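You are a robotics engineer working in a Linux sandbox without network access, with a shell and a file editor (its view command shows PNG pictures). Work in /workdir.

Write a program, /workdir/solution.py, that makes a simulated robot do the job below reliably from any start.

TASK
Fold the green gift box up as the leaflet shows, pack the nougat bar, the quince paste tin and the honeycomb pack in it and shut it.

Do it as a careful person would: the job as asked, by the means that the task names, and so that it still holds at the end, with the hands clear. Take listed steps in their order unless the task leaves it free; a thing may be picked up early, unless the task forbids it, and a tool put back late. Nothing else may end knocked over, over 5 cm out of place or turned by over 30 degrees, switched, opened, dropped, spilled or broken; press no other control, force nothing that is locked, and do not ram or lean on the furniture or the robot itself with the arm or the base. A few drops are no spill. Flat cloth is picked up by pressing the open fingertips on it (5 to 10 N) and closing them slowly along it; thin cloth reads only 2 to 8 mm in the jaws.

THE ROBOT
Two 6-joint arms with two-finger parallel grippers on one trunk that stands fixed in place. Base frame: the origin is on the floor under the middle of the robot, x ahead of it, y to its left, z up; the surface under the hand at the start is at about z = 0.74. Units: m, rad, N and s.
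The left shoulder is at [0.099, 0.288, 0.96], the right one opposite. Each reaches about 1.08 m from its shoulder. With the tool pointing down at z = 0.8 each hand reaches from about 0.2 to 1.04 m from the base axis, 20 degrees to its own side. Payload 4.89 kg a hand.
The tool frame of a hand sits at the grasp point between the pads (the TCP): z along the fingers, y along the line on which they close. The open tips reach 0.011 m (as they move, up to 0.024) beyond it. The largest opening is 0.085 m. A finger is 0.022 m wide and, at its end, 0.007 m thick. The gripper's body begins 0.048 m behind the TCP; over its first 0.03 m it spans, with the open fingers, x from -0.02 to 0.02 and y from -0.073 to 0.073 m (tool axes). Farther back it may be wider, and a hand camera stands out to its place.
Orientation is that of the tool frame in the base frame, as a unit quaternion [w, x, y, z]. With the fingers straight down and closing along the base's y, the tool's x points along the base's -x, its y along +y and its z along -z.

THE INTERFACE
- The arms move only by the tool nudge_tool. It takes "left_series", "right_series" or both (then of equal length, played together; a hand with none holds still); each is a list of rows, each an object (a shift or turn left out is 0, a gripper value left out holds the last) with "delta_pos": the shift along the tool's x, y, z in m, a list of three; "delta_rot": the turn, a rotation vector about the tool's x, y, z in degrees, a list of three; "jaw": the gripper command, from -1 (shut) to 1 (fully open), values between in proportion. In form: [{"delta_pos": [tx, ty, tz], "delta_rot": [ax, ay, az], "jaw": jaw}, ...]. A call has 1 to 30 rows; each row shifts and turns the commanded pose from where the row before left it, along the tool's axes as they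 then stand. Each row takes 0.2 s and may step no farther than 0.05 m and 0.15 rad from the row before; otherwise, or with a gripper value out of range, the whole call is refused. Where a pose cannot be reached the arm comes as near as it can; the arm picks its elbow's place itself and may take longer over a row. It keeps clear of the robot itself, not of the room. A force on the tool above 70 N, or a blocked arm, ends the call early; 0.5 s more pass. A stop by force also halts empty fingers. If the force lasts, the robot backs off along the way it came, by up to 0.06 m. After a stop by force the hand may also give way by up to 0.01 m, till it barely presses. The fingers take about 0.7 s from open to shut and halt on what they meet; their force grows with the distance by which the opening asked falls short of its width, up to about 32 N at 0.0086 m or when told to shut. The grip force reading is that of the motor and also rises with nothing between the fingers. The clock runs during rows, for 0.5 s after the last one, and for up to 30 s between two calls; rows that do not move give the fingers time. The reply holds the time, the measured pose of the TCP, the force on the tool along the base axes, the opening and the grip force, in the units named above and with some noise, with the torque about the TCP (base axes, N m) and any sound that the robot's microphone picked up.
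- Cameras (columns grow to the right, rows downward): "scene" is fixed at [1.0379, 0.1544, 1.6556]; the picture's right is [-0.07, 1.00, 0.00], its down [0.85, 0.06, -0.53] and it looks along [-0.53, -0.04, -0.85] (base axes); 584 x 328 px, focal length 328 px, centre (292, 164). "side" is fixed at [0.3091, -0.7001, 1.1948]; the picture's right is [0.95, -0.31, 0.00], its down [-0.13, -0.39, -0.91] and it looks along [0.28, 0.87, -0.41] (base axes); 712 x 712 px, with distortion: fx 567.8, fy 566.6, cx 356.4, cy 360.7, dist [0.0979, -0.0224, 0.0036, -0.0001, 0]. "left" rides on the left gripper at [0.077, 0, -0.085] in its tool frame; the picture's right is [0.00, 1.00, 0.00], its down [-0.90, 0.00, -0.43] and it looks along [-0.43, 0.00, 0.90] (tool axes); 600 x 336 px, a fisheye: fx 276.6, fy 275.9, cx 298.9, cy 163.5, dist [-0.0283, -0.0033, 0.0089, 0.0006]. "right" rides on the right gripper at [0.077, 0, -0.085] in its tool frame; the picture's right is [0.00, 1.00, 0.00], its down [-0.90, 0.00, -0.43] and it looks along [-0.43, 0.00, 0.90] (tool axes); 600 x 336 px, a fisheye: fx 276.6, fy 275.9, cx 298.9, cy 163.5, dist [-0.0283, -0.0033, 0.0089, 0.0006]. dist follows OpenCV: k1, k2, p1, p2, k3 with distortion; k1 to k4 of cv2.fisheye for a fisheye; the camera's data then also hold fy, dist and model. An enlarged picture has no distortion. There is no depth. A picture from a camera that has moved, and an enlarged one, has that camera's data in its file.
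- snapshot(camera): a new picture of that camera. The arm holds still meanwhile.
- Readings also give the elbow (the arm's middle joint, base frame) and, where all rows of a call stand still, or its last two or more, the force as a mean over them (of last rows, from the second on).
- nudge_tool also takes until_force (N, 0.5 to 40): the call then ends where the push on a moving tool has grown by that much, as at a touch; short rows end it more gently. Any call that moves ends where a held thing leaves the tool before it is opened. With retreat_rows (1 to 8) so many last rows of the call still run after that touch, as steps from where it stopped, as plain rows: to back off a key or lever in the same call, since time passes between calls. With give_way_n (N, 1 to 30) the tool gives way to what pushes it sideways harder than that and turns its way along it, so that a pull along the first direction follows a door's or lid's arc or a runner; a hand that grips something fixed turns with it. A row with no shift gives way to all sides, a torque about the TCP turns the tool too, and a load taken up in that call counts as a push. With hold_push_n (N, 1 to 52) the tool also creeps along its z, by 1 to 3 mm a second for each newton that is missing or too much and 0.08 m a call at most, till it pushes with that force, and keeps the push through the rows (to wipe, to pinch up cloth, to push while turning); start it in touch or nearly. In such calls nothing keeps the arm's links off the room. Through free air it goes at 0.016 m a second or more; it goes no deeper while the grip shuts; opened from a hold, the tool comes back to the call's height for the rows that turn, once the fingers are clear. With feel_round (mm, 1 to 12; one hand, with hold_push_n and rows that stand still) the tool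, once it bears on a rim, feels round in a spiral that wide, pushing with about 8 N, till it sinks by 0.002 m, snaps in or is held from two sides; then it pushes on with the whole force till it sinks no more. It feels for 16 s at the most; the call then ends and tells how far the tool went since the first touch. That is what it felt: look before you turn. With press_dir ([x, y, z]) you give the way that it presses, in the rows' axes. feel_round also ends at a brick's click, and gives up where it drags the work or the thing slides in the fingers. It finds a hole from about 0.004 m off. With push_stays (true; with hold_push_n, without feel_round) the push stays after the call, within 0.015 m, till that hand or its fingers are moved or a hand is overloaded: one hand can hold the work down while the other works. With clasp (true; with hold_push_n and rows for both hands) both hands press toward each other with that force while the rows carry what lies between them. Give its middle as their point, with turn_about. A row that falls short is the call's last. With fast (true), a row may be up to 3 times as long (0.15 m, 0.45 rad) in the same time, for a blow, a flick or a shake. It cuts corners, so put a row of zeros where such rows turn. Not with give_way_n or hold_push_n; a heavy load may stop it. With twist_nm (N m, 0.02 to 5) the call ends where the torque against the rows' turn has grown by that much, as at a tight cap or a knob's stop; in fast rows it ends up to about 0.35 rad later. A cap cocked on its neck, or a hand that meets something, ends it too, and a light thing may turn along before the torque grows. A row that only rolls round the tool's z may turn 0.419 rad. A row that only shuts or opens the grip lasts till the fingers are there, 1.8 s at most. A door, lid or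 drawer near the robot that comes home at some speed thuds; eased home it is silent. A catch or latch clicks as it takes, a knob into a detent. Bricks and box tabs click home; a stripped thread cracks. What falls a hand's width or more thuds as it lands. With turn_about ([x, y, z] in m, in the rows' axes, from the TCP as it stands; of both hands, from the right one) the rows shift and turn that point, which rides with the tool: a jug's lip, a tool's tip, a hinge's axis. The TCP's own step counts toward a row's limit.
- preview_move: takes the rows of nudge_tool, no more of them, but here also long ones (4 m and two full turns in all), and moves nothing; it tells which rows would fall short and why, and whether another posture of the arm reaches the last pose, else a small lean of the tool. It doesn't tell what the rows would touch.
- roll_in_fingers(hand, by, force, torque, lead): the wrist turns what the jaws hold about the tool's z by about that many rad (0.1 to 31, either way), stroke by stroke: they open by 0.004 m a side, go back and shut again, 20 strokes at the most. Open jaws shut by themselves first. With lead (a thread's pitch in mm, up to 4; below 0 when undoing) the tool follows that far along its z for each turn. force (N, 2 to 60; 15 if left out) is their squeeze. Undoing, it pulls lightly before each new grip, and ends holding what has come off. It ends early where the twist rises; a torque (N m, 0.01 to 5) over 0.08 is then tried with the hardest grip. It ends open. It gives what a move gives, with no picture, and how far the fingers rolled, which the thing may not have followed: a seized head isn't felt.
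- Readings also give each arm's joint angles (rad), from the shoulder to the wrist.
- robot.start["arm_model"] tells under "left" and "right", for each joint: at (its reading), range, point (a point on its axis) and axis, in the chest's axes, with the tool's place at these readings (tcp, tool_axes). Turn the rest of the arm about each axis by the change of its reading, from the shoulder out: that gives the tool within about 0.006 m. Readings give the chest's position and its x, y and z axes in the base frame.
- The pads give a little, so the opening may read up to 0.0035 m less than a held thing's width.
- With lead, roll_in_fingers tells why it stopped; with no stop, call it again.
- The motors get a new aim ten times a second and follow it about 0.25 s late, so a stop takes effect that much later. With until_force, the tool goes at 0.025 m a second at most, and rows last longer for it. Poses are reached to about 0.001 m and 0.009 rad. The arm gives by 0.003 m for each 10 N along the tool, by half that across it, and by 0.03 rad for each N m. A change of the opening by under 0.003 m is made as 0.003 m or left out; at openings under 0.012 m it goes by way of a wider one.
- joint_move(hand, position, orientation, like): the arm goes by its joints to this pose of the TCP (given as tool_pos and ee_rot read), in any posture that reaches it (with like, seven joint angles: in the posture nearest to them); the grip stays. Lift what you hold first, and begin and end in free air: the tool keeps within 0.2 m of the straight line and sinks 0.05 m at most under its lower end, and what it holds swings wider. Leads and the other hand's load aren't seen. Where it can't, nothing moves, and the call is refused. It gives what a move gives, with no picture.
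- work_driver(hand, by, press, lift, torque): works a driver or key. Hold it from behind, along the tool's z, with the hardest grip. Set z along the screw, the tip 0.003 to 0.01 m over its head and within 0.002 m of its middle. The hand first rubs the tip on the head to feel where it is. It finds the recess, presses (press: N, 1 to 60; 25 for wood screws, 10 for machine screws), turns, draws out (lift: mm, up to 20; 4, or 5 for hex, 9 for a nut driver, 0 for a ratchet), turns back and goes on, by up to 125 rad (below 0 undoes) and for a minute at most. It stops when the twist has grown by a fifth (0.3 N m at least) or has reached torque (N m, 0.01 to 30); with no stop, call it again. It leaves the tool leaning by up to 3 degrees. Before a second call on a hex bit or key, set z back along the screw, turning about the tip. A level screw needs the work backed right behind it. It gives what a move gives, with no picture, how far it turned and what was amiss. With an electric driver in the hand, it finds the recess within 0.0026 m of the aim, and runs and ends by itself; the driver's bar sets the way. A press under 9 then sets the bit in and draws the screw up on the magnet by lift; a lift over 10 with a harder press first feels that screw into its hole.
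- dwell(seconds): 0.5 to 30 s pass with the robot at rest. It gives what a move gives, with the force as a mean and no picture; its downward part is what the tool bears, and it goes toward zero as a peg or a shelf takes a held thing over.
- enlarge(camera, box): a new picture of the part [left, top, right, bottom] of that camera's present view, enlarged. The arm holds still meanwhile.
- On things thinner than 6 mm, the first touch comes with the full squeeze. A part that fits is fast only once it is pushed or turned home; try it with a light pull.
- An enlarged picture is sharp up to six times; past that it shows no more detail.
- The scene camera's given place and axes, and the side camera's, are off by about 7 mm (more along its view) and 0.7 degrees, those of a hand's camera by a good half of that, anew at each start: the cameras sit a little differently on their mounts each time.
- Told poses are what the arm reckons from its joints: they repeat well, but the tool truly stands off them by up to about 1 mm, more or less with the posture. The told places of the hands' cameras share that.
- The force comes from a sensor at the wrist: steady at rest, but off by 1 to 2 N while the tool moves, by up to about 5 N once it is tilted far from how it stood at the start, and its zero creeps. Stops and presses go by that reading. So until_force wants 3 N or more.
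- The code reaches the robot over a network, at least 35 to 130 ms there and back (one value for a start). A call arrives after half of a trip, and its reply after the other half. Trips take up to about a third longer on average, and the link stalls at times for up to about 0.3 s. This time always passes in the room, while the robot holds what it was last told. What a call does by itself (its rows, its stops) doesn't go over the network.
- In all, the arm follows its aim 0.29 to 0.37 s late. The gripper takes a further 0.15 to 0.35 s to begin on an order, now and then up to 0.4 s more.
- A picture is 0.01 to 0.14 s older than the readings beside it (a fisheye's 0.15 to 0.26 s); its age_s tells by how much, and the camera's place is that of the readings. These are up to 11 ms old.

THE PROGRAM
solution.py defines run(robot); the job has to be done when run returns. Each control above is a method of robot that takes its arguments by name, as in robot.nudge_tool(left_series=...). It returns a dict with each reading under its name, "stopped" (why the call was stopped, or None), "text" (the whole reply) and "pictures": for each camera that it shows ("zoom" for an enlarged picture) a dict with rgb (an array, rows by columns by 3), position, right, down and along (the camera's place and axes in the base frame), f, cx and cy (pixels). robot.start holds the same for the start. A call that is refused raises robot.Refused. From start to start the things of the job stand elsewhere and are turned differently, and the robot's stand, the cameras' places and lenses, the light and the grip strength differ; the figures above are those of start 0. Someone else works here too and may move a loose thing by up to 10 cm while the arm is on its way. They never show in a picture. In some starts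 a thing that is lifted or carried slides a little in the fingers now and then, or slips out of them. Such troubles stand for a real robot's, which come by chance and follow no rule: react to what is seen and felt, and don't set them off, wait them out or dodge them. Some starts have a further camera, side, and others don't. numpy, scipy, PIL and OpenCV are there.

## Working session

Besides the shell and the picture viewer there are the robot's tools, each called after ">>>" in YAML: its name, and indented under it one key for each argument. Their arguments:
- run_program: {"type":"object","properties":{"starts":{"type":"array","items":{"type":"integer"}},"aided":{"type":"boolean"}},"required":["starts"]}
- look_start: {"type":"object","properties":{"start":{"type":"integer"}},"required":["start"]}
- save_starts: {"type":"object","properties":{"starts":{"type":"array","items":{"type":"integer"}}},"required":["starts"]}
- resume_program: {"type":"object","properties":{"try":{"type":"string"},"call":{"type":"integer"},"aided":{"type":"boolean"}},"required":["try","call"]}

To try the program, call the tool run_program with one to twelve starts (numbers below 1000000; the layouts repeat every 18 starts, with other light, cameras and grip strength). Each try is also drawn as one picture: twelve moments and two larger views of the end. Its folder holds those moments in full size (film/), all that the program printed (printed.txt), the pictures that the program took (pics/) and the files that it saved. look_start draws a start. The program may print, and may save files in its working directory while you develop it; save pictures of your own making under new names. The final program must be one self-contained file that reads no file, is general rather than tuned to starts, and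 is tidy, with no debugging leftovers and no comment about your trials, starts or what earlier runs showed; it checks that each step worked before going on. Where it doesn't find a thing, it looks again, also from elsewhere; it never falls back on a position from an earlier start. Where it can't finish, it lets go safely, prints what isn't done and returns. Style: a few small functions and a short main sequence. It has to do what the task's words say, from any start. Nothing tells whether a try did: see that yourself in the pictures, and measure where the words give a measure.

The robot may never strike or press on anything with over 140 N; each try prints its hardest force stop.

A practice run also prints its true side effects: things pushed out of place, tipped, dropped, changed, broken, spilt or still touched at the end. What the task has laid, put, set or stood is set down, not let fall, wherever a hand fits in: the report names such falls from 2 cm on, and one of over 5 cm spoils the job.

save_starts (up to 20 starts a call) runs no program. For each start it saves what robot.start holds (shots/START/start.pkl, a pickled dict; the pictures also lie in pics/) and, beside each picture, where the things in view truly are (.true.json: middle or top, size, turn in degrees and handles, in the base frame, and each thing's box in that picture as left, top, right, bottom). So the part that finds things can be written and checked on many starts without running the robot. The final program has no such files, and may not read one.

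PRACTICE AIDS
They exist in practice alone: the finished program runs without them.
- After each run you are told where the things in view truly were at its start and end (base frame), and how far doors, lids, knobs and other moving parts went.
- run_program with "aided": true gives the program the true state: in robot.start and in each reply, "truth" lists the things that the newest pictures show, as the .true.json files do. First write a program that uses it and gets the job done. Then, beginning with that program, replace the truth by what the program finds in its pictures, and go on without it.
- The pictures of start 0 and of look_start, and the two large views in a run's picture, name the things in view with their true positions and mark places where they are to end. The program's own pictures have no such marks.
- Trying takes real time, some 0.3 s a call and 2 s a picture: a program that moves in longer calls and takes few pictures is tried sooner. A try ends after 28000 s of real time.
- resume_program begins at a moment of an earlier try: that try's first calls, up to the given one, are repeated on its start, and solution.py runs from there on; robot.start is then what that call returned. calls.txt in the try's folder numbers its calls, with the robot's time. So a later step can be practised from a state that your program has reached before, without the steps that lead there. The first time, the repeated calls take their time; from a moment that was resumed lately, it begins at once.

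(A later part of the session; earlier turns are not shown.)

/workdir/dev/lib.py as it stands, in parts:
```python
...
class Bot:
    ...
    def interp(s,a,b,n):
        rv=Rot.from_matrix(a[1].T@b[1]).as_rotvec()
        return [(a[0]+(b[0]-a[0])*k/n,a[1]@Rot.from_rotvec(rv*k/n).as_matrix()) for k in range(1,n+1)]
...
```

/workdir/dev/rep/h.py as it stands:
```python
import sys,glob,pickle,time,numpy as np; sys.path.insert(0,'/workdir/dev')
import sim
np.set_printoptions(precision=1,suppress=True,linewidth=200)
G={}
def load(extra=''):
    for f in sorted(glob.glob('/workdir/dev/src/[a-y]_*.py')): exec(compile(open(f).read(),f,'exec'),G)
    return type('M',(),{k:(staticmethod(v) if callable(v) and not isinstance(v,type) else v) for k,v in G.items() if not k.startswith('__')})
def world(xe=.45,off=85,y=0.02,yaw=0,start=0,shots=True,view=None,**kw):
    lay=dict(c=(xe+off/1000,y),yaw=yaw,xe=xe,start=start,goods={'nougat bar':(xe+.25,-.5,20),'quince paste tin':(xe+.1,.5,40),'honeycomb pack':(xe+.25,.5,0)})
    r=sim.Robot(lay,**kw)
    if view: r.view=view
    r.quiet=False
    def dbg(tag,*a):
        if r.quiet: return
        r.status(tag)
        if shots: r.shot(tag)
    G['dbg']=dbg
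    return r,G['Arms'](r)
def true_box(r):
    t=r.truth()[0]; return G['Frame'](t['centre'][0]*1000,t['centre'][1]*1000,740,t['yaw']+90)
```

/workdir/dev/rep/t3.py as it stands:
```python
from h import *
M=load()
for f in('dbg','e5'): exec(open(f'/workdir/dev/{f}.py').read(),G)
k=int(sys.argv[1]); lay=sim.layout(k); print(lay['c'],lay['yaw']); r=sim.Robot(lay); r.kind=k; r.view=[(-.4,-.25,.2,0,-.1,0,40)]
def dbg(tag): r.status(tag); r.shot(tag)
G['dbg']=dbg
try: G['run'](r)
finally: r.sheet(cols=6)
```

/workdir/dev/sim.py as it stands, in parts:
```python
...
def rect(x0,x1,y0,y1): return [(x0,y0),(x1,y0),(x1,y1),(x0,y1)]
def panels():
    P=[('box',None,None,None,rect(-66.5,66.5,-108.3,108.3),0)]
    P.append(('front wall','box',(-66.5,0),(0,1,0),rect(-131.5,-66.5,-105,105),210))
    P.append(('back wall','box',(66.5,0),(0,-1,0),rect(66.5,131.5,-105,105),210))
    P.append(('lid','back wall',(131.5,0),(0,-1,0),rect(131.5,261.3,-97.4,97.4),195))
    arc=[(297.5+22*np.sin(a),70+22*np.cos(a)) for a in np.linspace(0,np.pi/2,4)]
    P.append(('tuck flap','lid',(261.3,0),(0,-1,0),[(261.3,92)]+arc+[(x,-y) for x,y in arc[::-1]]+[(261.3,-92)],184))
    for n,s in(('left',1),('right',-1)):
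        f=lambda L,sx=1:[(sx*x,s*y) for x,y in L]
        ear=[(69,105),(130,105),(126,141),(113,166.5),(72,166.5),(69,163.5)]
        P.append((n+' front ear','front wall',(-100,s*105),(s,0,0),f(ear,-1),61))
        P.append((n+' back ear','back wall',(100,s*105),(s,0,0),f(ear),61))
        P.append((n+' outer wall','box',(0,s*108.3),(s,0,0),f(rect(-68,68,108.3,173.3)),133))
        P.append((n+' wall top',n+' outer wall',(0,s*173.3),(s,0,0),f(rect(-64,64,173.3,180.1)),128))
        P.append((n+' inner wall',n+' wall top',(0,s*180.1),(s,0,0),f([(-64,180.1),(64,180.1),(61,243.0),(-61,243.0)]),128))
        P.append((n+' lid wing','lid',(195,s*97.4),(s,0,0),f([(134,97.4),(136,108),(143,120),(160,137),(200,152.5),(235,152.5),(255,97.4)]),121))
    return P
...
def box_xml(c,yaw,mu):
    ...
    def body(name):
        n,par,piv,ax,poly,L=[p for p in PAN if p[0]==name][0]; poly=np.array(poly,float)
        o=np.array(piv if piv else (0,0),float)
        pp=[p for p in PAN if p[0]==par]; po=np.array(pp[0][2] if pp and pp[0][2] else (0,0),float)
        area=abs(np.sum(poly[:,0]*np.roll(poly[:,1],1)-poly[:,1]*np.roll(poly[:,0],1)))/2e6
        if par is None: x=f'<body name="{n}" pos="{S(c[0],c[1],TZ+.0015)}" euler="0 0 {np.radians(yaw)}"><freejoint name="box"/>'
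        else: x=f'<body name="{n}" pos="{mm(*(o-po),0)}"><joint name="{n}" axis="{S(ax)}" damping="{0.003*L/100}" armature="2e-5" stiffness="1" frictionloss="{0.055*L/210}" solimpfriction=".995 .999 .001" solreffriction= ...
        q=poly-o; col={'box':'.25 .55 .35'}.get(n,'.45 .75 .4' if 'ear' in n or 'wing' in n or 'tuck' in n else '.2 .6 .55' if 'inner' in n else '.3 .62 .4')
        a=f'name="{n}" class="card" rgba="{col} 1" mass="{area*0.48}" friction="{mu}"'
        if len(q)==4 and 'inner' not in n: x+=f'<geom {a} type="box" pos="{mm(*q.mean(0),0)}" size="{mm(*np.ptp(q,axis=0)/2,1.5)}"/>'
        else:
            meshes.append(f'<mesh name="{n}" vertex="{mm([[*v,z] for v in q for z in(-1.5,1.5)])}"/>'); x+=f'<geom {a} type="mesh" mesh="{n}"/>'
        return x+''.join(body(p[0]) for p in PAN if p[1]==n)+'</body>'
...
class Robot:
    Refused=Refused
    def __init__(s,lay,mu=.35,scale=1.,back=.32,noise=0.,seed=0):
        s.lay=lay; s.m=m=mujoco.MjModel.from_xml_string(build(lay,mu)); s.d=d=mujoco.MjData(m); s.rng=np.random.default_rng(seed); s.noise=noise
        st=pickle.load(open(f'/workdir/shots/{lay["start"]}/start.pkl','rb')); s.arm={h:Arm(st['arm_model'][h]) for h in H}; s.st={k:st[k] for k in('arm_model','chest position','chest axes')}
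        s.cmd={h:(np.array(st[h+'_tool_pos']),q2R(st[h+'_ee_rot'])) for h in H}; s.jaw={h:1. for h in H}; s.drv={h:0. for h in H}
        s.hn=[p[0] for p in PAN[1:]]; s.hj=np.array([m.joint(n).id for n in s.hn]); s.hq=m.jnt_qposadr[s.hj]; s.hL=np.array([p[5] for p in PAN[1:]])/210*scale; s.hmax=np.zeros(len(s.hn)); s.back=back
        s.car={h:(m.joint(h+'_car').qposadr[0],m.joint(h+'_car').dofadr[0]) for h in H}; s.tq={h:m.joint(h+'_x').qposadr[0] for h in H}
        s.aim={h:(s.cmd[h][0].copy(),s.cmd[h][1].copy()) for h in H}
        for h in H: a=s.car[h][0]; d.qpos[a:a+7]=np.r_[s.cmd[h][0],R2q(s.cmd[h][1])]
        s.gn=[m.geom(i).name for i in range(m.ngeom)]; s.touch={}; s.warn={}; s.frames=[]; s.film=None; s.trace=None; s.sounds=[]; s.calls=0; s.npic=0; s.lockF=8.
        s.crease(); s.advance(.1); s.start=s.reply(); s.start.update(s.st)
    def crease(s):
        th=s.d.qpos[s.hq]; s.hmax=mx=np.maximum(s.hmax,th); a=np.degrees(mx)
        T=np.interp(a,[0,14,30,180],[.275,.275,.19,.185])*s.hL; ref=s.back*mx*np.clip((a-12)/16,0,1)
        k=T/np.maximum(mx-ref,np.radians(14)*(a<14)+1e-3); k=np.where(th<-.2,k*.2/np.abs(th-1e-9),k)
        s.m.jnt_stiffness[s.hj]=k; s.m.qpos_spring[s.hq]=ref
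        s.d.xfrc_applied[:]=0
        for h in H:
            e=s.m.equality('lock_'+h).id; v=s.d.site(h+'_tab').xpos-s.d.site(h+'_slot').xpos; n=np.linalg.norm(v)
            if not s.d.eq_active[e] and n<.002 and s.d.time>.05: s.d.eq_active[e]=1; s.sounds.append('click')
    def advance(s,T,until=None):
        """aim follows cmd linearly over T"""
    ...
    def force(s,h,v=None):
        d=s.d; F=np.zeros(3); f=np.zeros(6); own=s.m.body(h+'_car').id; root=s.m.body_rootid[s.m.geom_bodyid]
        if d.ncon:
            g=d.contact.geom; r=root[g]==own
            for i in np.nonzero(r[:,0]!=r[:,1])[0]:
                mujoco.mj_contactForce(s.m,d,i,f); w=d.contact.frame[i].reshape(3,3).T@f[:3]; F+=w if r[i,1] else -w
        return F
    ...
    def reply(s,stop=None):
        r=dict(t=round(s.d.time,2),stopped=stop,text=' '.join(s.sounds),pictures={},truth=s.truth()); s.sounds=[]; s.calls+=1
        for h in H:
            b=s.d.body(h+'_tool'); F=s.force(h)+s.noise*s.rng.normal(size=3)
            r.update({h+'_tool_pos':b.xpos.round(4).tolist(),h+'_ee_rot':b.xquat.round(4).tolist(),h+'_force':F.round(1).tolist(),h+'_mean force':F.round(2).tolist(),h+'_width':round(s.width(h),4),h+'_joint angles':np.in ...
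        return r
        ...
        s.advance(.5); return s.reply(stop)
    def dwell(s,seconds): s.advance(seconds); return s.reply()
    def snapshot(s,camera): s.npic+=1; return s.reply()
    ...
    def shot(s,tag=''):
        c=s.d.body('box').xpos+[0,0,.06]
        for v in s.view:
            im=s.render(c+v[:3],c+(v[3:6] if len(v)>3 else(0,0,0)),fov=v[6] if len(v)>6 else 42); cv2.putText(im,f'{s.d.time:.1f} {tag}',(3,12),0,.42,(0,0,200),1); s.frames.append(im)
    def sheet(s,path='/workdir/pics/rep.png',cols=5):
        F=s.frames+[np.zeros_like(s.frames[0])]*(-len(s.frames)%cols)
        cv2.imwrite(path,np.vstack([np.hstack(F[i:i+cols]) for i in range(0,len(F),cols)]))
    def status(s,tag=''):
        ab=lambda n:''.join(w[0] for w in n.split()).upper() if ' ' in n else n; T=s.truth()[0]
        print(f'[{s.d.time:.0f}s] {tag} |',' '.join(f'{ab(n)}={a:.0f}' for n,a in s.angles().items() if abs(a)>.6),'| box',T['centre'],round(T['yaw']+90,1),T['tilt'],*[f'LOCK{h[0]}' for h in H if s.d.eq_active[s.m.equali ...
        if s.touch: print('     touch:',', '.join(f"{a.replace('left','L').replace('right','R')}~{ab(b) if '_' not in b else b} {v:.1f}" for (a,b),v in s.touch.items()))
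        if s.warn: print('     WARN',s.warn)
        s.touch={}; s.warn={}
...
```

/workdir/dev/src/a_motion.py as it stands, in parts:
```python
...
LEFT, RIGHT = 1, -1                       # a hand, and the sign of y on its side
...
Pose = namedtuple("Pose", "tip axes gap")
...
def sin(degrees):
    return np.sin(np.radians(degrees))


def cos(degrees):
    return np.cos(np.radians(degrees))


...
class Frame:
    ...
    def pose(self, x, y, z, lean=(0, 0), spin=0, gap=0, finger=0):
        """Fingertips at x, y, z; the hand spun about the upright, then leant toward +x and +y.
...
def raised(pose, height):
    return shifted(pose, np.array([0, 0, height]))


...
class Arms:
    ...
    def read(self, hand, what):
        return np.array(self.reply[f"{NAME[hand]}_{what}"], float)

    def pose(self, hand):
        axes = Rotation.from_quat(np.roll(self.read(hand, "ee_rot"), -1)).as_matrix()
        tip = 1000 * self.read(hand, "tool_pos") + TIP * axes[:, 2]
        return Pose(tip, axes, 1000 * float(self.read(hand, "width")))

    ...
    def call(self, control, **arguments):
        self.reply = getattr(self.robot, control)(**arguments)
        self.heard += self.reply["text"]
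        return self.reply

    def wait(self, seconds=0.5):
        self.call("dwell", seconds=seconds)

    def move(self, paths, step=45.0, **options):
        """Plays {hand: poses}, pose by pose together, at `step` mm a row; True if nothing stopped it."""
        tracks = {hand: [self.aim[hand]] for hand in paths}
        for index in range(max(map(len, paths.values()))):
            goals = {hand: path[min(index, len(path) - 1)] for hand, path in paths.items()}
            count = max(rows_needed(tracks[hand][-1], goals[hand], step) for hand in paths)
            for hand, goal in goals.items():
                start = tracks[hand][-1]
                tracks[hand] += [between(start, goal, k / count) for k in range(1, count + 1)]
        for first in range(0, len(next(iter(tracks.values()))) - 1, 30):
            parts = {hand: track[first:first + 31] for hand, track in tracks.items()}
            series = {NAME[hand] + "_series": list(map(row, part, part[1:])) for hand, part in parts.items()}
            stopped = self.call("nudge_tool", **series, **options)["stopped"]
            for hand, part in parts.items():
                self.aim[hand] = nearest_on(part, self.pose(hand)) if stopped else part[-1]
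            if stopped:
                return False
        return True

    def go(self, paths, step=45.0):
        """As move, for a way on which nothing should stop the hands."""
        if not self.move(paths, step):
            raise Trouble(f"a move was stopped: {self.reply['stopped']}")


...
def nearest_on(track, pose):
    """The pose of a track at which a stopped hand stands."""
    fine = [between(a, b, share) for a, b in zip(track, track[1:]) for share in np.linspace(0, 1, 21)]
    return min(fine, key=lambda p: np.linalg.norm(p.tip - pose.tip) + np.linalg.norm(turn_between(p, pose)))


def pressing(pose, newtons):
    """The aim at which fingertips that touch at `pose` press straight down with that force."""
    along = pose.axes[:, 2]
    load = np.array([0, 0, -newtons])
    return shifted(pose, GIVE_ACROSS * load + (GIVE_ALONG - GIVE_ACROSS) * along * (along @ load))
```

View /workdir/runs/008_start11/film.png

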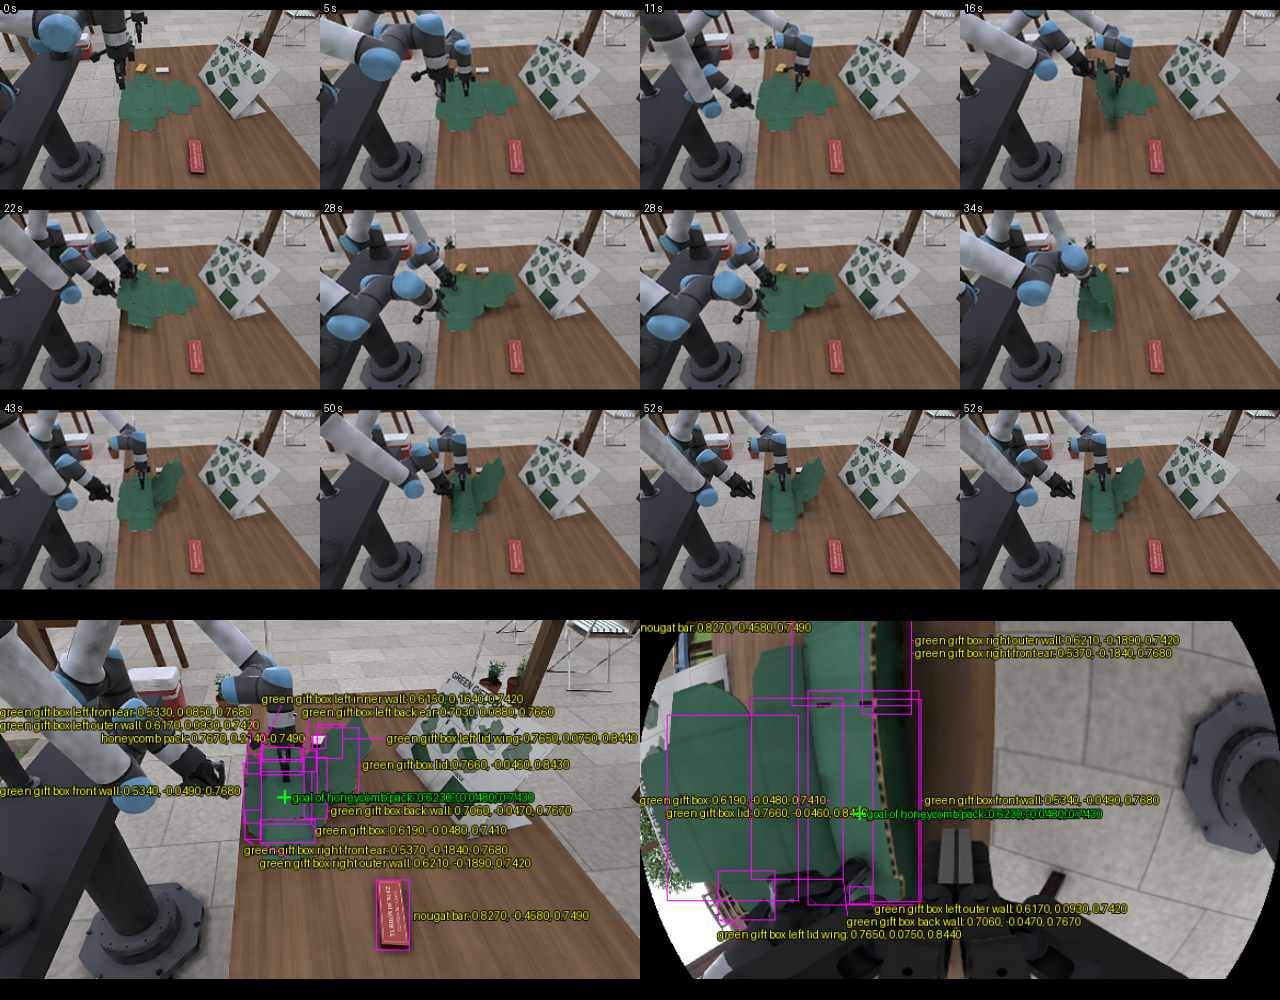

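```bash
cd /workdir; for r in runs/004_start0 runs/005_start0 runs/006_start0 runs/007_start11; do echo == $r; cut -c1-200 $r/printed.txt | head -22; done; sed -n 1,58p dev/e4.py | cut -c1-200 | grep -n -i "drag\|slide" 
```

```text
== runs/004_start0
STOP stopped in row 10 (right hand): the force on the tool changed by as much as was asked; the commanded pose now lies on the row's line, as far along as the tool got
jaw -1 0.0 0 0 n(tool) [0. 0. 1.] height 23.3 23.3 F [-0.1 -1.1  0. ] [0.1, -0.1, 1.2]
t: 8.4
left_tool_pos: [0.604, 0.4394, 1.0487]
left_ee_rot: [0.001, 0.001, 1.0, 0.0]
left_force: [-0.2, -0.2, 0.3]
left_mean force: [-0.09, -0.29, 0.23]
left_torque: [0.03, -0.02, 0.01]
left_width: 0.0853
left_gripper_force: 0.1
left_joint angles: [-0.284, 0.108, 0.0, 1.698, 1.81, 1.571, -0.286]
left_elbow: [0.106, 0.4259, 1.382]
right_tool_pos: [0.6205, -0.4199, 0.7633]
right_ee_rot: [0.001, -0.001, 1.0, 0.001]
right_force: [0.0, -0.5, 0.5]
right_mean force: [0.15, -0.45, 0.63]
right_torque: [0.07, 0.01, 0.01]
right_width: 0.0
right_gripper_force: 25.5
right_joint angles: [-0.243, 0.536, 0.0, 1.99, 2.527, 1.567, -0.244]
right_elbow: [0.2731, -0.465, 1.325]
chest position: [-0.0, -0.0, 0.9599]
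== runs/005_start0
 left p [0.461  0.1641 0.8612] err [-0.5353  0.5158 -0.0982] rerr [ 0.02 -0.1  -0.11] F [-0.3, 0.2, -0.4] w 0.0 t 3.1
 right p [0.2803 0.0041 0.8566] err [-0.3222  0.2328 -0.017 ] rerr [-0.01 -0.22 -0.22] F [3.9, -1.8, -1.0] w 0.0 t 3.1
[1.117, 0.408, 0.0, 2.395, 3.29, 2.217, 2.419]
 left p [0.4619 0.1642 0.7657] err [0.3647 0.6158 2.9   ] rerr [-0.34 -0.15 -0.22] F [-1.5, -0.2, 8.7] w 0.0 t 7.0
 right p [0.3193 0.0073 0.7424] err [-1.1031 -0.7483 -0.217 ] rerr [-0.24  0.13 -0.13] F [0.5, -3.9, -2.1] w 0.0 t 10.0
under | FW=2 | box [0.459, 0.083, 0.741] -80.0 0 n 16
cmd 0 F [-1.9355 -0.8121 -2.6   ] | FW=2 | box [0.46, 0.083, 0.741] -80.0 0 n 16
cmd 10 F [-0.5795  0.3223 -3.21  ] | FW=9 | box [0.459, 0.082, 0.742] -80.0 0 n 16
cmd 30 F [-3.8825 -1.5426 -4.66  ] | BW=1 FW=18 LBE=2 LLW=2 LOW=2 | box [0.46, 0.082, 0.747] -79.0 2 n 16
cmd -10 F [-6.3331 -2.0895 10.51  ] | LBE=1 LLW=1 LOW=1 | box [0.459, 0.082, 0.742] -80.0 0 n 16
cmd 50 F [-0.9018 -0.2571 -0.87  ] | FW=4 LBE=1 LLW=1 LOW=1 | box [0.461, 0.082, 0.741] -79.0 0 n 16
  pic | FW=4 LBE=1 LLW=1 LOW=1 | box [0.461, 0.082, 0.741] -79.0 0 n 16
cmd 60 F [-1.0698 -0.4205 -0.21  ] | FW=4 LBE=1 LLW=1 LOW=1 | box [0.461, 0.082, 0.741] -79.0 0 n 16
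cmd 0 F [-0.4973  0.0523 -0.03  ] | FW=4 LBE=1 LLW=1 LOW=1 | box [0.461, 0.082, 0.741] -79.0 0 n 16
cmd 90 F [-0.9982  0.3563 -0.66  ] | FW=4 LBE=1 LLW=1 LOW=1 | box [0.461, 0.082, 0.741] -79.0 0 n 16
  pic | FW=4 LBE=1 LLW=1 LOW=1 | box [0.461, 0.082, 0.741] -79.0 0 n 16
cmd 30 F [-0.6051  0.3653  0.1   ] | FW=4 LBE=1 LLW=1 LOW=1 | box [0.461, 0.082, 0.741] -79.0 0 n 16
cmd 110 F [-1.0804  0.4353 -0.23  ] | FW=4 LBE=1 LLW=1 LOW=1 | box [0.461, 0.082, 0.741] -79.0 0 n 16
cmd 40 F [-0.1476  0.1261 -0.55  ] | FW=4 LBE=1 LLW=1 LOW=1 | box [0.461, 0.082, 0.741] -79.0 0 n 16
cmd 130 F [-0.7323  0.2077  0.03  ] | FW=4 LBE=1 LOW=1 | box [0.461, 0.082, 0.741] -79.0 0 n 16
cmd 60 F [-0.5062  0.2543 -0.38  ] | FW=4 LBE=1 LLW=1 LOW=1 | box [0.461, 0.082, 0.741] -79.0 0 n 16
cmd 150 F [-0.7893  0.1433 -0.25  ] | FW=4 LBE=1 | box [0.461, 0.082, 0.741] -79.0 0 n 16
== runs/006_start0
 left p [0.4661 0.104  0.8622] err [0.2519 0.2241 0.1172] rerr [-0.02 -0.06 -0.18] F [-1.1, -0.7, -0.5] w 0.0853 t 3.2
 right p [0.2703 0.1039 0.8569] err [0.1306 0.5806 0.283 ] rerr [ 0.22 -0.05  0.06] F [3.7, -2.2, -1.1] w 0.0 t 3.2
 left p [0.4666 0.1037 0.7565] err [ 0.7519 -0.0759  9.    ] rerr [ 0.01 -0.51 -0.17] F [-6.5, 1.7, 26.1] w 0.0856 t 7.3
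under |  | box [0.45, 0.082, 0.741] -84.0 0 n 16
cmd 0 Fn -0.88 Fr 13.39 |  | box [0.455, 0.082, 0.741] -84.0 0 n 16
cmd 5 Fn -2.77 Fr 12.01 | FW=5 | box [0.455, 0.082, 0.741] -84.0 0 n 16
cmd 10 Fn -4.59 Fr 11.65 | FW=10 | box [0.455, 0.082, 0.741] -85.0 0 n 16
cmd 15 Fn -5.36 Fr 11.67 | FW=14 | box [0.455, 0.082, 0.741] -84.0 0 n 16
cmd 20 Fn -5.00 Fr 9.59 | FW=20 | box [0.455, 0.082, 0.741] -84.0 0 n 16
cmd 30 Fn -5.20 Fr 9.62 | FW=31 | box [0.455, 0.082, 0.741] -84.0 0 n 16
cmd 20 Fn -2.02 Fr 0.65 | FW=23 | box [0.455, 0.082, 0.741] -84.0 0 n 16
cmd 10 Fn -0.34 Fr 0.30 | FW=14 | box [0.455, 0.082, 0.741] -84.0 0 n 16
cmd 0 Fn 0.00 Fr -0.19 | FW=13 | box [0.455, 0.082, 0.741] -84.0 0 n 16
cmd 45 Fn -4.92 Fr -2.17 | FW=48 | box [0.455, 0.082, 0.742] -84.0 0 n 16
cmd 60 Fn -4.33 Fr -2.34 | FW=59 | box [0.455, 0.082, 0.741] -84.0 0 n 16
cmd 50 Fn -2.15 Fr -1.55 | FW=52 | box [0.455, 0.082, 0.741] -84.0 0 n 16
cmd 40 Fn -1.31 Fr 0.63 | FW=43 | box [0.455, 0.082, 0.741] -84.0 0 n 16
cmd 30 Fn -0.75 Fr 0.21 | FW=33 | box [0.455, 0.082, 0.741] -84.0 0 n 16
cmd 20 Fn 0.27 Fr -0.39 | FW=30 | box [0.455, 0.082, 0.741] -84.0 0 n 16
cmd 90 Fn -4.49 Fr -0.16 | FW=83 | box [0.455, 0.082, 0.741] -84.0 0 n 16
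cmd 80 Fn -1.98 Fr -0.16 | FW=76 | box [0.455, 0.082, 0.741] -84.0 0 n 16
cmd 70 Fn -1.33 Fr -1.09 | FW=67 | box [0.455, 0.082, 0.741] -84.0 0 n 16
== runs/007_start11
 left p [ 0.6268 -0.0326  0.7557] err [0.1005 0.0537 8.143 ] rerr [ 0.13 -0.02 -0.27] F [-4.7, 1.1, 19.8] w 0.0856 t 4.7
 right p [ 0.6142 -0.2583  0.7625] err [-0.6306  0.8249  0.    ] rerr [-0.05  0.18 -0.1 ] F [-0.4, 0.0, -0.5] w 0.0852 t 6.1
edge at [-0.0008 -0.2512  0.0017]
edge at [   0.     -242.1431    1.7055]
in [-0.205   0.0894 -1.2   ] |  | box [0.627, -0.043, 0.741] -93.0 0 n 16
 |  | box [0.627, -0.043, 0.741] -93.0 0 n 16
lift 3 [ 0.2154 -0.2891 -2.2   ] |  | box [0.627, -0.043, 0.742] -93.0 0 n 16
lift 8 [ 0.0209 -0.3995 -1.7   ] |  | box [0.627, -0.043, 0.742] -93.0 0 n 16
lift 15 [-0.6781 -0.4361 -1.2   ] |  | box [0.627, -0.043, 0.742] -93.0 0 n 16
lift 25 [-1.0723 -0.5569 -1.2   ] |  | box [0.627, -0.043, 0.741] -93.0 0 n 16
under [-1.1774 -0.4623 -0.9   ] |  | box [0.627, -0.043, 0.741] -93.0 0 n 16
up [ -0.2603 -12.2304  13.5   ] |  | box [0.627, -0.042, 0.741] -93.0 0 n 16
 |  | box [0.627, -0.042, 0.741] -93.0 0 n 16
free [ 0.3153 -0.2839 -1.3   ] |  | box [0.627, -0.042, 0.741] -93.0 0 n 16
edge at [271.4855 -40.       4.1465]
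in [ 1.7029 -0.0109  0.6   ] |  | box [0.626, -0.042, 0.742] -93.0 0 n 16
 |  | box [0.626, -0.042, 0.742] -93.0 0 n 16
lift 2 [ 1.1774  0.4623 -1.5   ] |  | box [0.626, -0.042, 0.742] -93.0 0 n 16
lift 6 [ 1.4665  0.6777 -1.1   ] |  | box [0.626, -0.042, 0.741] -93.0 0 n 16
lift 15 [ 1.2878  0.2678 -1.7   ] |  | box [0.626, -0.042, 0.742] -93.0 0 n 16
9:    p=p+B.R@[-0.012,0,0]; b.go(left=(p,R),right=(b.cmd['right'][0],rot([0,0,1],-18)@DOWN),step=0.006,hold=2); b.show('left'); b.ang(f'drag {MF(b,"left")}')
```

```bash
cd /workdir; python3 - <<'E'
p='dev/sim.py'; s=open(p).read()
s=s.replace('frictionloss="{0.055*L/210}"','frictionloss="{0.021*L/210}"').replace('range="-1.6 3.1"','range="-1.6 {2.85 if n[-4:]=="wall" and "inner" not in n else 2.7}"')
s=s.replace("f(rect(-64,64,173.3,180.1)),128))","f(rect(-64,64,173.3,180.1)),142))").replace("f(rect(-68,68,108.3,173.3)),133))","f(rect(-68,68,108.3,173.3)),136))")
s=s.replace("rect(-131.5,-66.5,-105,105),210","rect(-130.5,-66.5,-105,105),210")
old=s[s.index("        th=s.d.qpos[s.hq]; s.hmax"):s.index("        s.d.xfrc_applied[:]=0")]
new='''        th=np.degrees(s.d.qpos[s.hq]); s.hmax=a=np.maximum(s.hmax,th); on=np.clip((a-12)/16,0,1); f=(.39*th+.0005*th*th)*on*s.back
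        s.ref=np.maximum(s.ref,f); s.ref+=np.maximum(0,f+.11*th*on-s.ref)*.01/3.6
        T=np.interp(a,[0,14,30,180],[.309,.309,.225,.215])*s.hL; span=np.maximum(a-(.39*a+.0005*a*a)*on*s.back,14*(a<14)+.1)
        k=T/np.radians(span); k=k*np.minimum(1,span/np.maximum(np.abs(th-s.ref),1e-6))
        s.m.jnt_stiffness[s.hj]=k; s.m.qpos_spring[s.hq]=np.radians(s.ref)
'''
s=s.replace(old,new).replace("s.back=back","s.back=back; s.ref=np.zeros(len(s.hn))").replace("back=.32","back=1.")
open(p,'w').write(s)
p='dev/src/a_motion.py'; s=open(p).read()
s=s.replace("""                self.aim[hand] = nearest_on(part, self.pose(hand)) if stopped else part[-1]
""","""                self.aim[hand] = nearest_on(part, self.pose(hand)) if stopped else part[-1]
                self.anchor(hand)
""")
s=s.replace("""    def go(self, paths""","""    def anchor(self, hand):
        \"\"\"Rows are relative, so a free hand's aim is tied to its reading again after each call.\"\"\"
        tip = self.pose(hand).tip
        if np.linalg.norm(self.force(hand)) < 6 and np.linalg.norm(tip - self.aim[hand].tip) < 6:
            self.aim[hand] = self.aim[hand]._replace(tip=tip)

    def go(self, paths""")
open(p,'w').write(s)
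E
cd dev/rep; python3 t3.py 0 | grep -v touch | cut -c1-70 | paste - - ; python3 t3.py 15 | grep -v touch | cut -c1-70 | paste - -; cat t1.py
```

```text
[0.45, 0.082] 6.0	kind 0 [450.  82. 740.] 6.0
[11s] cmd 120 Fn -4.00 | FW=117 | box [0.4513, 0.0817, 0.7415] 6.4 0.0	[14s] cmd 40 Fn 0.00 | FW=61 | box [0.4512, 0.0816, 0.7415] 6.4 0.0
[15s] cmd 61 Fn -0.35 | FW=62 | box [0.4512, 0.0814, 0.7415] 6.5 0.0	[16s] cmd 65 Fn -0.59 | FW=66 | box [0.4511, 0.0814, 0.7415] 6.5 0.0
[17s] cmd 69 Fn -0.71 | FW=69 | box [0.4511, 0.0815, 0.7415] 6.6 0.0	[19s] cmd 75 Fn -0.95 | FW=74 | box [0.4511, 0.0814, 0.7415] 6.6 0.0
[20s] cmd 85 Fn -1.89 | FW=83 | box [0.4514, 0.0812, 0.7415] 6.7 0.0	[21s] cmd 97 Fn -2.64 | FW=94 | box [0.4516, 0.081, 0.7415] 6.8 0.0
[23s] cmd 35 Fn 0.00 | FW=61 | box [0.4515, 0.081, 0.7415] 6.8 0.0	[28s] rev 69.2401186484989 Fn 0.00 | FW=59 | box [0.4514, 0.081, 0.741
[30s] rev 61.24011864849891 Fn 0.00 | FW=59 | box [0.4514, 0.0809, 0.7	[31s] rev 56.24011864849891 Fn 0.00 | FW=56 | box [0.4514, 0.081, 0.74
[32s] rev 49.24011864849891 Fn 0.18 | FW=50 | box [0.4514, 0.0808, 0.7	[33s] rev 36.24011864849891 Fn 0.76 | FW=40 | box [0.4513, 0.0807, 0.7
[35s] rev 73.2401186484989 Fn 0.00 | FW=50 | box [0.4513, 0.0808, 0.74	[41s] cmd 92 | FW=89 | box [0.4514, 0.0809, 0.7415] 7.1 0.0
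[42s] cmd 35 | FW=61 | box [0.4514, 0.0809, 0.7415] 7.2 0.0	[44s] cmd 145 | FW=132 LFE=-9 RFE=-9 | box [0.4533, 0.0808, 0.7415] 7.
[46s] cmd 50 | FW=69 | box [0.4533, 0.0808, 0.7415] 7.9 0.0	
[0.657, -0.016] -6.0	kind 15 [657. -16. 740.] -6.0
[8s] placed |  | box [0.5467, -0.0046, 0.7415] -5.7 0.0	[16s] cmd 92 | FW=90 | box [0.5476, -0.0051, 0.7415] -5.3 0.0
[18s] cmd 25 | FW=45 | box [0.5476, -0.0052, 0.7415] -5.2 0.0	[27s] cmd 92 Fn -3.19 | FW=87 | box [0.5497, -0.0058, 0.7415] -4.5 0.0
[29s] cmd 25 | FW=51 | box [0.5497, -0.0059, 0.7415] -4.4 0.0	[30s] cmd 92 | FW=86 | box [0.5501, -0.006, 0.7415] -4.3 0.0
[32s] cmd 25 | FW=51 | box [0.55, -0.006, 0.7415] -4.2 0.0	[33s] cmd 92 | FW=86 | box [0.5504, -0.0061, 0.7415] -4.1 0.0
[35s] cmd 25 | FW=51 | box [0.5504, -0.0061, 0.7415] -4.1 0.0	[37s] cmd 110 Fn -4.10 | FW=102 | box [0.5509, -0.0063, 0.7415] -3.9 0
[39s] cmd 44.0 | FW=54 | box [0.551, -0.0062, 0.7415] -3.9 0.0	[41s] cmd 125 Fn -4.61 | FW=117 | box [0.5512, -0.0064, 0.7415] -3.8 0
[42s] cmd 50.0 | FW=61 | box [0.5512, -0.0065, 0.7415] -3.7 0.0	[45s] cmd 140 Fn -15.65 | FW=128 LFE=-5 RFE=-5 | box [0.552, -0.0068, 
[47s] cmd 56.0 | FW=68 | box [0.5519, -0.0068, 0.7415] -3.4 0.0	[49s] cmd 155 Fn -31.66 | FW=136 LFE=-13 RFE=-13 | box [0.553, -0.0069
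[51s] cmd 62.0 | FW=74 | box [0.5531, -0.0069, 0.7415] -2.9 0.0	[53s] cmd 170 Fn -28.27 | FW=156 LFE=-90 RFE=-90 | box [0.5536, -0.007
[55s] cmd 68.0 | FW=85 | box [0.5546, -0.0072, 0.7415] -2.2 0.0	[58s] end | FW=84 | box [0.5545, -0.0072, 0.7415] -2.2 0.0
from h import *
M=load(); r,arms=world(xe=.35,off=94,view=[(-.35,-.55,.45,.0,0,.02,40)]); B=lambda:true_box(r); L,R=1,-1
try:
    r.quiet=True
    M.start_back_crease(arms,B()); M.raise_back_wall(arms,B()); M.raise_front_wall(arms,B()); r.quiet=False; G['dbg']('walls')
    M.fold_ear(arms,B(),R,-1); M.fold_ear(arms,B(),R,1)
    arms.go({L:[M.raised(arms.aim[L],120),B().pose(0,220,120,(0,30))]})
    t=M.hold(arms,R,B(),-5,-45,(0,-10),above=110)
    M.fold_ear(arms,B(),L,-1); M.fold_ear(arms,B(),L,1)
    b,t=M.drag(arms,R,B(),t,-52)
    M.raise_side_wall(arms,B(),L)
finally: r.status('end'); r.shot('end'); r.sheet(cols=5)
```

```bash
cd /workdir; python3 - <<'E'
p='dev/sim.py'; s=open(p).read()
s=s.replace("ear=[(69,105),(130,105),(126,141),(113,166.5),(72,166.5),(69,163.5)]","ear=[(69.95,105),(130,105),(126,141),(113,166.5),(72,166.5),(69.95,163.5)]")
s=s.replace("    def dwell(s,seconds)","""    def save(s,name,arms,extra=None):
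        pickle.dump(dict(qpos=s.d.qpos.copy(),qvel=s.d.qvel.copy(),time=s.d.time,eq=s.d.eq_active.copy(),ctrl=s.d.ctrl.copy(),q={h:s.arm[h].q for h in H},own={k:getattr(s,k) for k in('hmax','ref','cmd','aim','jaw','drv')},aim={h:tuple(p) for h,p in arms.aim.items()},extra=extra),open(f'/tmp/{name}.pkl','wb'))
    def restore(s,name,arms,Pose):
        o=pickle.load(open(f'/tmp/{name}.pkl','rb')); s.d.qpos[:]=o['qpos']; s.d.qvel[:]=o['qvel']; s.d.time=o['time']; s.d.eq_active[:]=o['eq']; s.d.ctrl[:]=o['ctrl']; s.__dict__.update(o['own'])
        for h in H: s.arm[h].q=o['q'][h]
        mujoco.mj_forward(s.m,s.d); s.crease(); s.advance(.01); arms.aim={h:Pose(*p) for h,p in o['aim'].items()}; arms.reply=s.reply(); return o['extra']
    def dwell(s,seconds)""")
open(p,'w').write(s)
E
cat > dev/src/c_fold.py <<'E'
CARD, WALL = 3.0, 65.0
HALF_X, HALF_Y = 66.5, 108.3              # from the middle of the base to its creases
ROLL_Y, FLAP_Y = 175.0, 243.0             # the side flap's top fold and its edge, lying flat
PAD = 10.8                                # half the width of a finger


def hold(arms, hand, box, x, y, lean=(0, 0), spin=0, via=(), force=22, others=None):
    """Pins the card to the table with one hand; gives the pose at which it touches."""
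    touch = box.pose(x, y, CARD + 6 * sin(np.hypot(*lean)), lean, spin)
    arms.go({hand: [*via, raised(touch, 10)], **(others or {})})
    arms.go({hand: [touch, pressing(touch, force)]}, step=10)
    return touch


def swing(hinge, angle, radius, behind, sense):
    """Distance and height of a point `behind` a flap that points along `sense` when flat."""
    return (hinge + sense * (radius * cos(angle) + behind * sin(angle)),
            CARD / 2 + radius * sin(angle) - behind * cos(angle))


def behind_flap(box, hinge, length, angle, lean, y, out=0.0):
    """The right hand's fingers, leaning toward the robot, behind the edge of a flap that points that way."""
    edge = np.array(swing(hinge, angle, length + out, CARD / 2, -1))
    slope = max(angle, 90 - lean)
    x, z = edge - 14 * np.array([-cos(slope), sin(slope)]) - np.interp(angle, [40, 70], [10, 7]) * np.array([cos(lean), sin(lean)])
    return box.pose(x, y, z, (-lean, 0), 90)


def start_back_crease(arms, box):
    """With the back wall pinned, lifts all that lies before it by the overhanging front edge."""
    def pusher(angle, out=0):
        return behind_flap(box, HALF_X, 2 * HALF_X + WALL, angle, 34, -55, out)

    touch = hold(arms, LEFT, box, 92, 30, (12, 15), via=[box.pose(92, 30, 110, (12, 15))],
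                 others={RIGHT: [raised(pusher(0, 18), 110), pusher(-2, 18)]})
    arms.go({RIGHT: [pusher(-2), pusher(0), pusher(4)] + [pusher(a) for a in (12, 23, 34, 45, 56, 68)]}, step=25)
    dbg('lifted')
    arms.go({RIGHT: [pusher(a) for a in (56, 44, 32, 22)]})
    arms.go({LEFT: [raised(touch, 15), box.pose(45, 45, 55, (-5, 14), -40), box.pose(-32, 60, 80, (-38, 15), -90)]})
    touch = box.pose(-44, 60, CARD + 5, (-38, 15), -90)
    arms.go({LEFT: [raised(touch, 25), raised(touch, 8)], RIGHT: [pusher(6, 2), pusher(-2, 6)]}, step=25)
    arms.go({LEFT: [touch, pressing(touch, 22)], RIGHT: [pusher(-2, 12), pusher(-2, 18)]}, step=10)
    dbg('held')
    arms.go({RIGHT: [raised(pusher(0, 18), 60), box.pose(-60, -230, 120, (-10, -30), 45)]})


def raise_back_wall(arms, box):
    def pusher(angle, y=-73):
        x, z = swing(HALF_X, angle, 212, np.interp(angle, [0, 90, 130, 170], [36, 12, 12, 6]), 1)
        return box.pose(x, y, max(z, 12), (0, -np.interp(angle, [30, 90], [52, 42])))

    arms.go({RIGHT: [box.pose(200, -240, 100, (0, -45)), pusher(12, -150), pusher(12)]})
    dbg('under')
    arms.go({RIGHT: [pusher(a) for a in range(20, 141, 10)] + [pusher(145)]}, step=40)
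    arms.wait(5)
    dbg('over')
    arms.go({RIGHT: [pusher(a) for a in range(135, 69, -10)] + [pusher(65, -130)]})
    dbg('released')


def raise_front_wall(arms, box):
    def pusher(angle, out=0):
        return behind_flap(box, -HALF_X, WALL, angle, np.interp(angle, [80, 170], [34, 12]), -45, out)

    hold(arms, LEFT, box, 22, 45, (-5, 20), force=26, via=[raised(arms.aim[LEFT], 30), box.pose(22, 45, 40, (-5, 20))],
         others={RIGHT: [box.pose(100, -260, 150, (0, -20), 30), box.pose(-110, -200, 100, (-30, -10), 90), raised(pusher(0, 18), 50)]})
    arms.go({RIGHT: [pusher(-5, 18), pusher(-5)]}, step=30)
    arms.go({RIGHT: [pusher(a) for a in np.linspace(0, 152, 13)]}, step=16)
    arms.wait(4)
    dbg('over')
    arms.go({RIGHT: [pusher(a) for a in np.linspace(140, 70, 5)] + [pusher(60, 35)]}, step=25)
    dbg('released')


def fold_ear(arms, box, side, end):
    """The hand of that side sweeps the ear at that end round till it nearly lies against its wall."""
    def at(x, y, lean_x=-12, lean_y=30, z=10):
        return box.pose(end * x, side * y, z, (end * lean_x, side * lean_y))

    def behind(angle, radius):
        away = 14
        return at(HALF_X - radius * sin(angle) + away * cos(angle), 105 + radius * cos(angle) + away * sin(angle),
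                  np.interp(angle, [0, 60], [5, -12]), np.interp(angle, [0, 90], [42, 32]))

    arms.go({side: [at(80, 250, 5, 40, 90), at(105, 205, 5, 42, 14), at(100, 150, 5, 42)]})
    arms.go({side: [behind(a, 42) for a in range(0, 151, 15)] + [behind(156, 42)]}, step=14)
    arms.wait(3)
    dbg('ear')
    arms.go({side: [behind(a, 42) for a in (135, 110, 85)] + [at(20, 150, -5, 32, 14), at(20, 190, 0, 35, 60)]}, step=25)
    dbg('released')


def take_over(arms, hand, box):
    """This hand pins the base while the other one leaves it."""
    other = arms.aim[-hand]
    return hold(arms, hand, box, -5, hand * 45, (-10, hand * 20), via=[box.pose(-5, hand * 190, 120, (-10, hand * 25)), box.pose(-5, hand * 70, 110, (-10, hand * 20))],
                others={-hand: [raised(other, 110), box.pose(-5, -hand * 190, 120, (-10, -hand * 25))]})


def lift_side_flap(arms, box, side):
    """Bites on the edge of the flat side flap and bends its end up, so that a finger gets under it."""
    def lifter(angle, bite):
        y, z = swing(ROLL_Y, angle, FLAP_Y - ROLL_Y - bite, CARD / 2, 1)
        return box.pose(-5, side * (y + PAD), z, spin=-90 * side)

    arms.go({side: [raised(lifter(0, -10), 70), raised(lifter(0, -10), 8)]})
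    arms.go({side: [lifter(0, -10), lifter(0, 0), lifter(0, 4.5)]}, step=5)
    dbg('bite')
    arms.go({side: [lifter(a, 4.5) for a in (3, 8, 15, 25, 35, 45, 60)]}, step=12)
    dbg('lifted')
    arms.go({side: [lifter(58, -25)]})


def roll_side_wall(arms, box, side):
    def at(y, z, lean, gap=0):
        return box.pose(-5, side * y, z, (0, side * lean), 0, gap, -side if gap else 0)

    arms.go({side: [at(275, 45, 45), at(262, 12, 45)]})
    dbg('rest')
    arms.go({side: [at(*p) for p in ((232, 14, 45), (212, 45, 45), (190, 75, 45), (160, 98, 45), (120, 110, 42))]}, step=20)
    dbg('upright')
    arms.go({side: [at(*p) for p in ((92, 112, 38), (70, 102, 33))]}, step=14)
    dbg('bent')
    arms.go({side: [at(70, 102, 33, g) for g in (17, 34, 50, 66)]})
    dbg('open')
    arms.go({side: [at(*p) for p in ((60, 78, 22, 53), (60, 55, 5, 48), (68, 38, 0, 40))]}, step=10)
    dbg('down')
    shut = box.pose(-5, side * 104.9, 34)
    arms.go({side: [at(80, 34, 0, 27), shut._replace(gap=14), shut, shut]}, step=4)
    dbg('shut')
    arms.go({side: [raised(shut, -4), raised(shut, -8)]}, step=3)
    dbg('pressed')
    arms.go({side: [raised(shut._replace(gap=30), -8)] * 2 + [raised(shut._replace(gap=30), 70)]})
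    dbg('released')
E
cat > dev/rep/t4.py <<'E'
from h import *
xe=float(sys.argv[1]); a,b=map(int,sys.argv[2:4]); V=eval(sys.argv[4]) if len(sys.argv)>4 else [(-.35,-.55,.45,.0,0,.02,40)]
M=load(); r,arms=world(xe=xe,off=94,view=V); B=lambda:true_box(r); L,R=1,-1
S=[lambda:(M.start_back_crease(arms,B()),M.raise_back_wall(arms,B())),
   lambda:M.raise_front_wall(arms,B()),
   lambda:(M.hold(arms,L,B(),-5,45,(-10,20),via=[M.raised(arms.aim[L],20)],others={R:[B().pose(-120,-200,100,(-10,-30),45)]}),M.fold_ear(arms,B(),R,-1),M.fold_ear(arms,B(),R,1)),
   lambda:(M.take_over(arms,R,B()),M.fold_ear(arms,B(),L,-1),M.fold_ear(arms,B(),L,1)),
   lambda:(M.lift_side_flap(arms,B(),L),M.roll_side_wall(arms,B(),L)),
   lambda:(M.take_over(arms,L,B()),M.lift_side_flap(arms,B(),R),M.roll_side_wall(arms,B(),R))]
if a: r.restore(f'c{xe}_{a}',arms,M.Pose)
try:
    for k in range(a,b): S[k](); r.save(f'c{xe}_{k+1}',arms)
finally: r.status('end'); r.shot('end'); r.sheet(cols=5)
E
cd dev/rep; python3 t4.py .45 0 3 | cut -c1-230
```

```text
[8s] lifted | FW=3 BW=67 | box [0.5853, 0.0198, 0.8031] 0.1 67.1
     touch: L_pad~BW 28.6, R_bracket~FW 4.1
[15s] held | BW=25 lid=-1 | box [0.5436, 0.0197, 0.7415] 0.1 0.0
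     touch: R_bracket~FW 1.0, L_pad~BW 28.1, L_coupler~FW 0.2, L_pad~box 27.9
[21s] under | BW=25 lid=-1 | box [0.5436, 0.0199, 0.7415] 0.0 0.0
     touch: L_pad~box 27.2
[29s] over | FW=6 BW=119 lid=26 TF=12 | box [0.5429, 0.0165, 0.7478] -2.4 5.5
     touch: L_pad~box 100.5, R_knuckle~TF 1.1, R_bracket~TF 1.3, R_pad~TF 62.9, L_driver~lid 46.1, L_body~TF 21.5
[31s] released | BW=65 lid=10 TF=2 | box [0.5425, 0.016, 0.7415] -2.9 0.0
     touch: L_pad~box 41.4, L_driver~lid 14.2, R_pad~TF 13.6, L_body~TF 3.1, R_knuckle~TF 0.6, R_link~TF 6.0
[45s] over | FW=141 BW=63 lid=10 TF=2 LFE=-6 RFE=-6 | box [0.5456, 0.0154, 0.7414] -2.2 0.0
     touch: L_pad~box 30.0, R_bracket~FW 6.7, R_pad~FW 25.0
[47s] released | FW=83 BW=63 lid=10 TF=2 | box [0.5453, 0.0154, 0.7415] -2.2 0.0
     touch: L_pad~box 28.9, R_pad~FW 16.3
[59s] ear | FW=79 BW=62 lid=10 TF=2 RFE=151 | box [0.5455, 0.0145, 0.7415] -2.2 0.0
     touch: L_pad~box 28.1, R_link~RFE 2.3, R_knuckle~RFE 1.2, R_pad~RFE 2.9
[61s] released | FW=79 BW=62 lid=10 TF=2 RFE=89 | box [0.5455, 0.0145, 0.7415] -2.2 0.0
     touch: L_pad~box 27.0, R_pad~RFE 1.5
[70s] ear | FW=78 BW=64 lid=10 TF=2 RFE=87 RBE=149 | box [0.5455, 0.0145, 0.7415] -2.2 0.0
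     touch: L_pad~box 27.1, R_pad~RBE 6.7, R_bracket~RBE 1.5, R_knuckle~RBE 7.4
[72s] released | FW=77 BW=63 lid=10 TF=2 RFE=87 RBE=87 | box [0.5455, 0.0145, 0.7415] -2.2 0.0
     touch: L_pad~box 27.0, R_pad~RBE 1.3, R_bracket~RBE 0.3
[72s] end | FW=77 BW=63 lid=10 TF=2 RFE=87 RBE=87 | box [0.5455, 0.0145, 0.7415] -2.2 0.0
```

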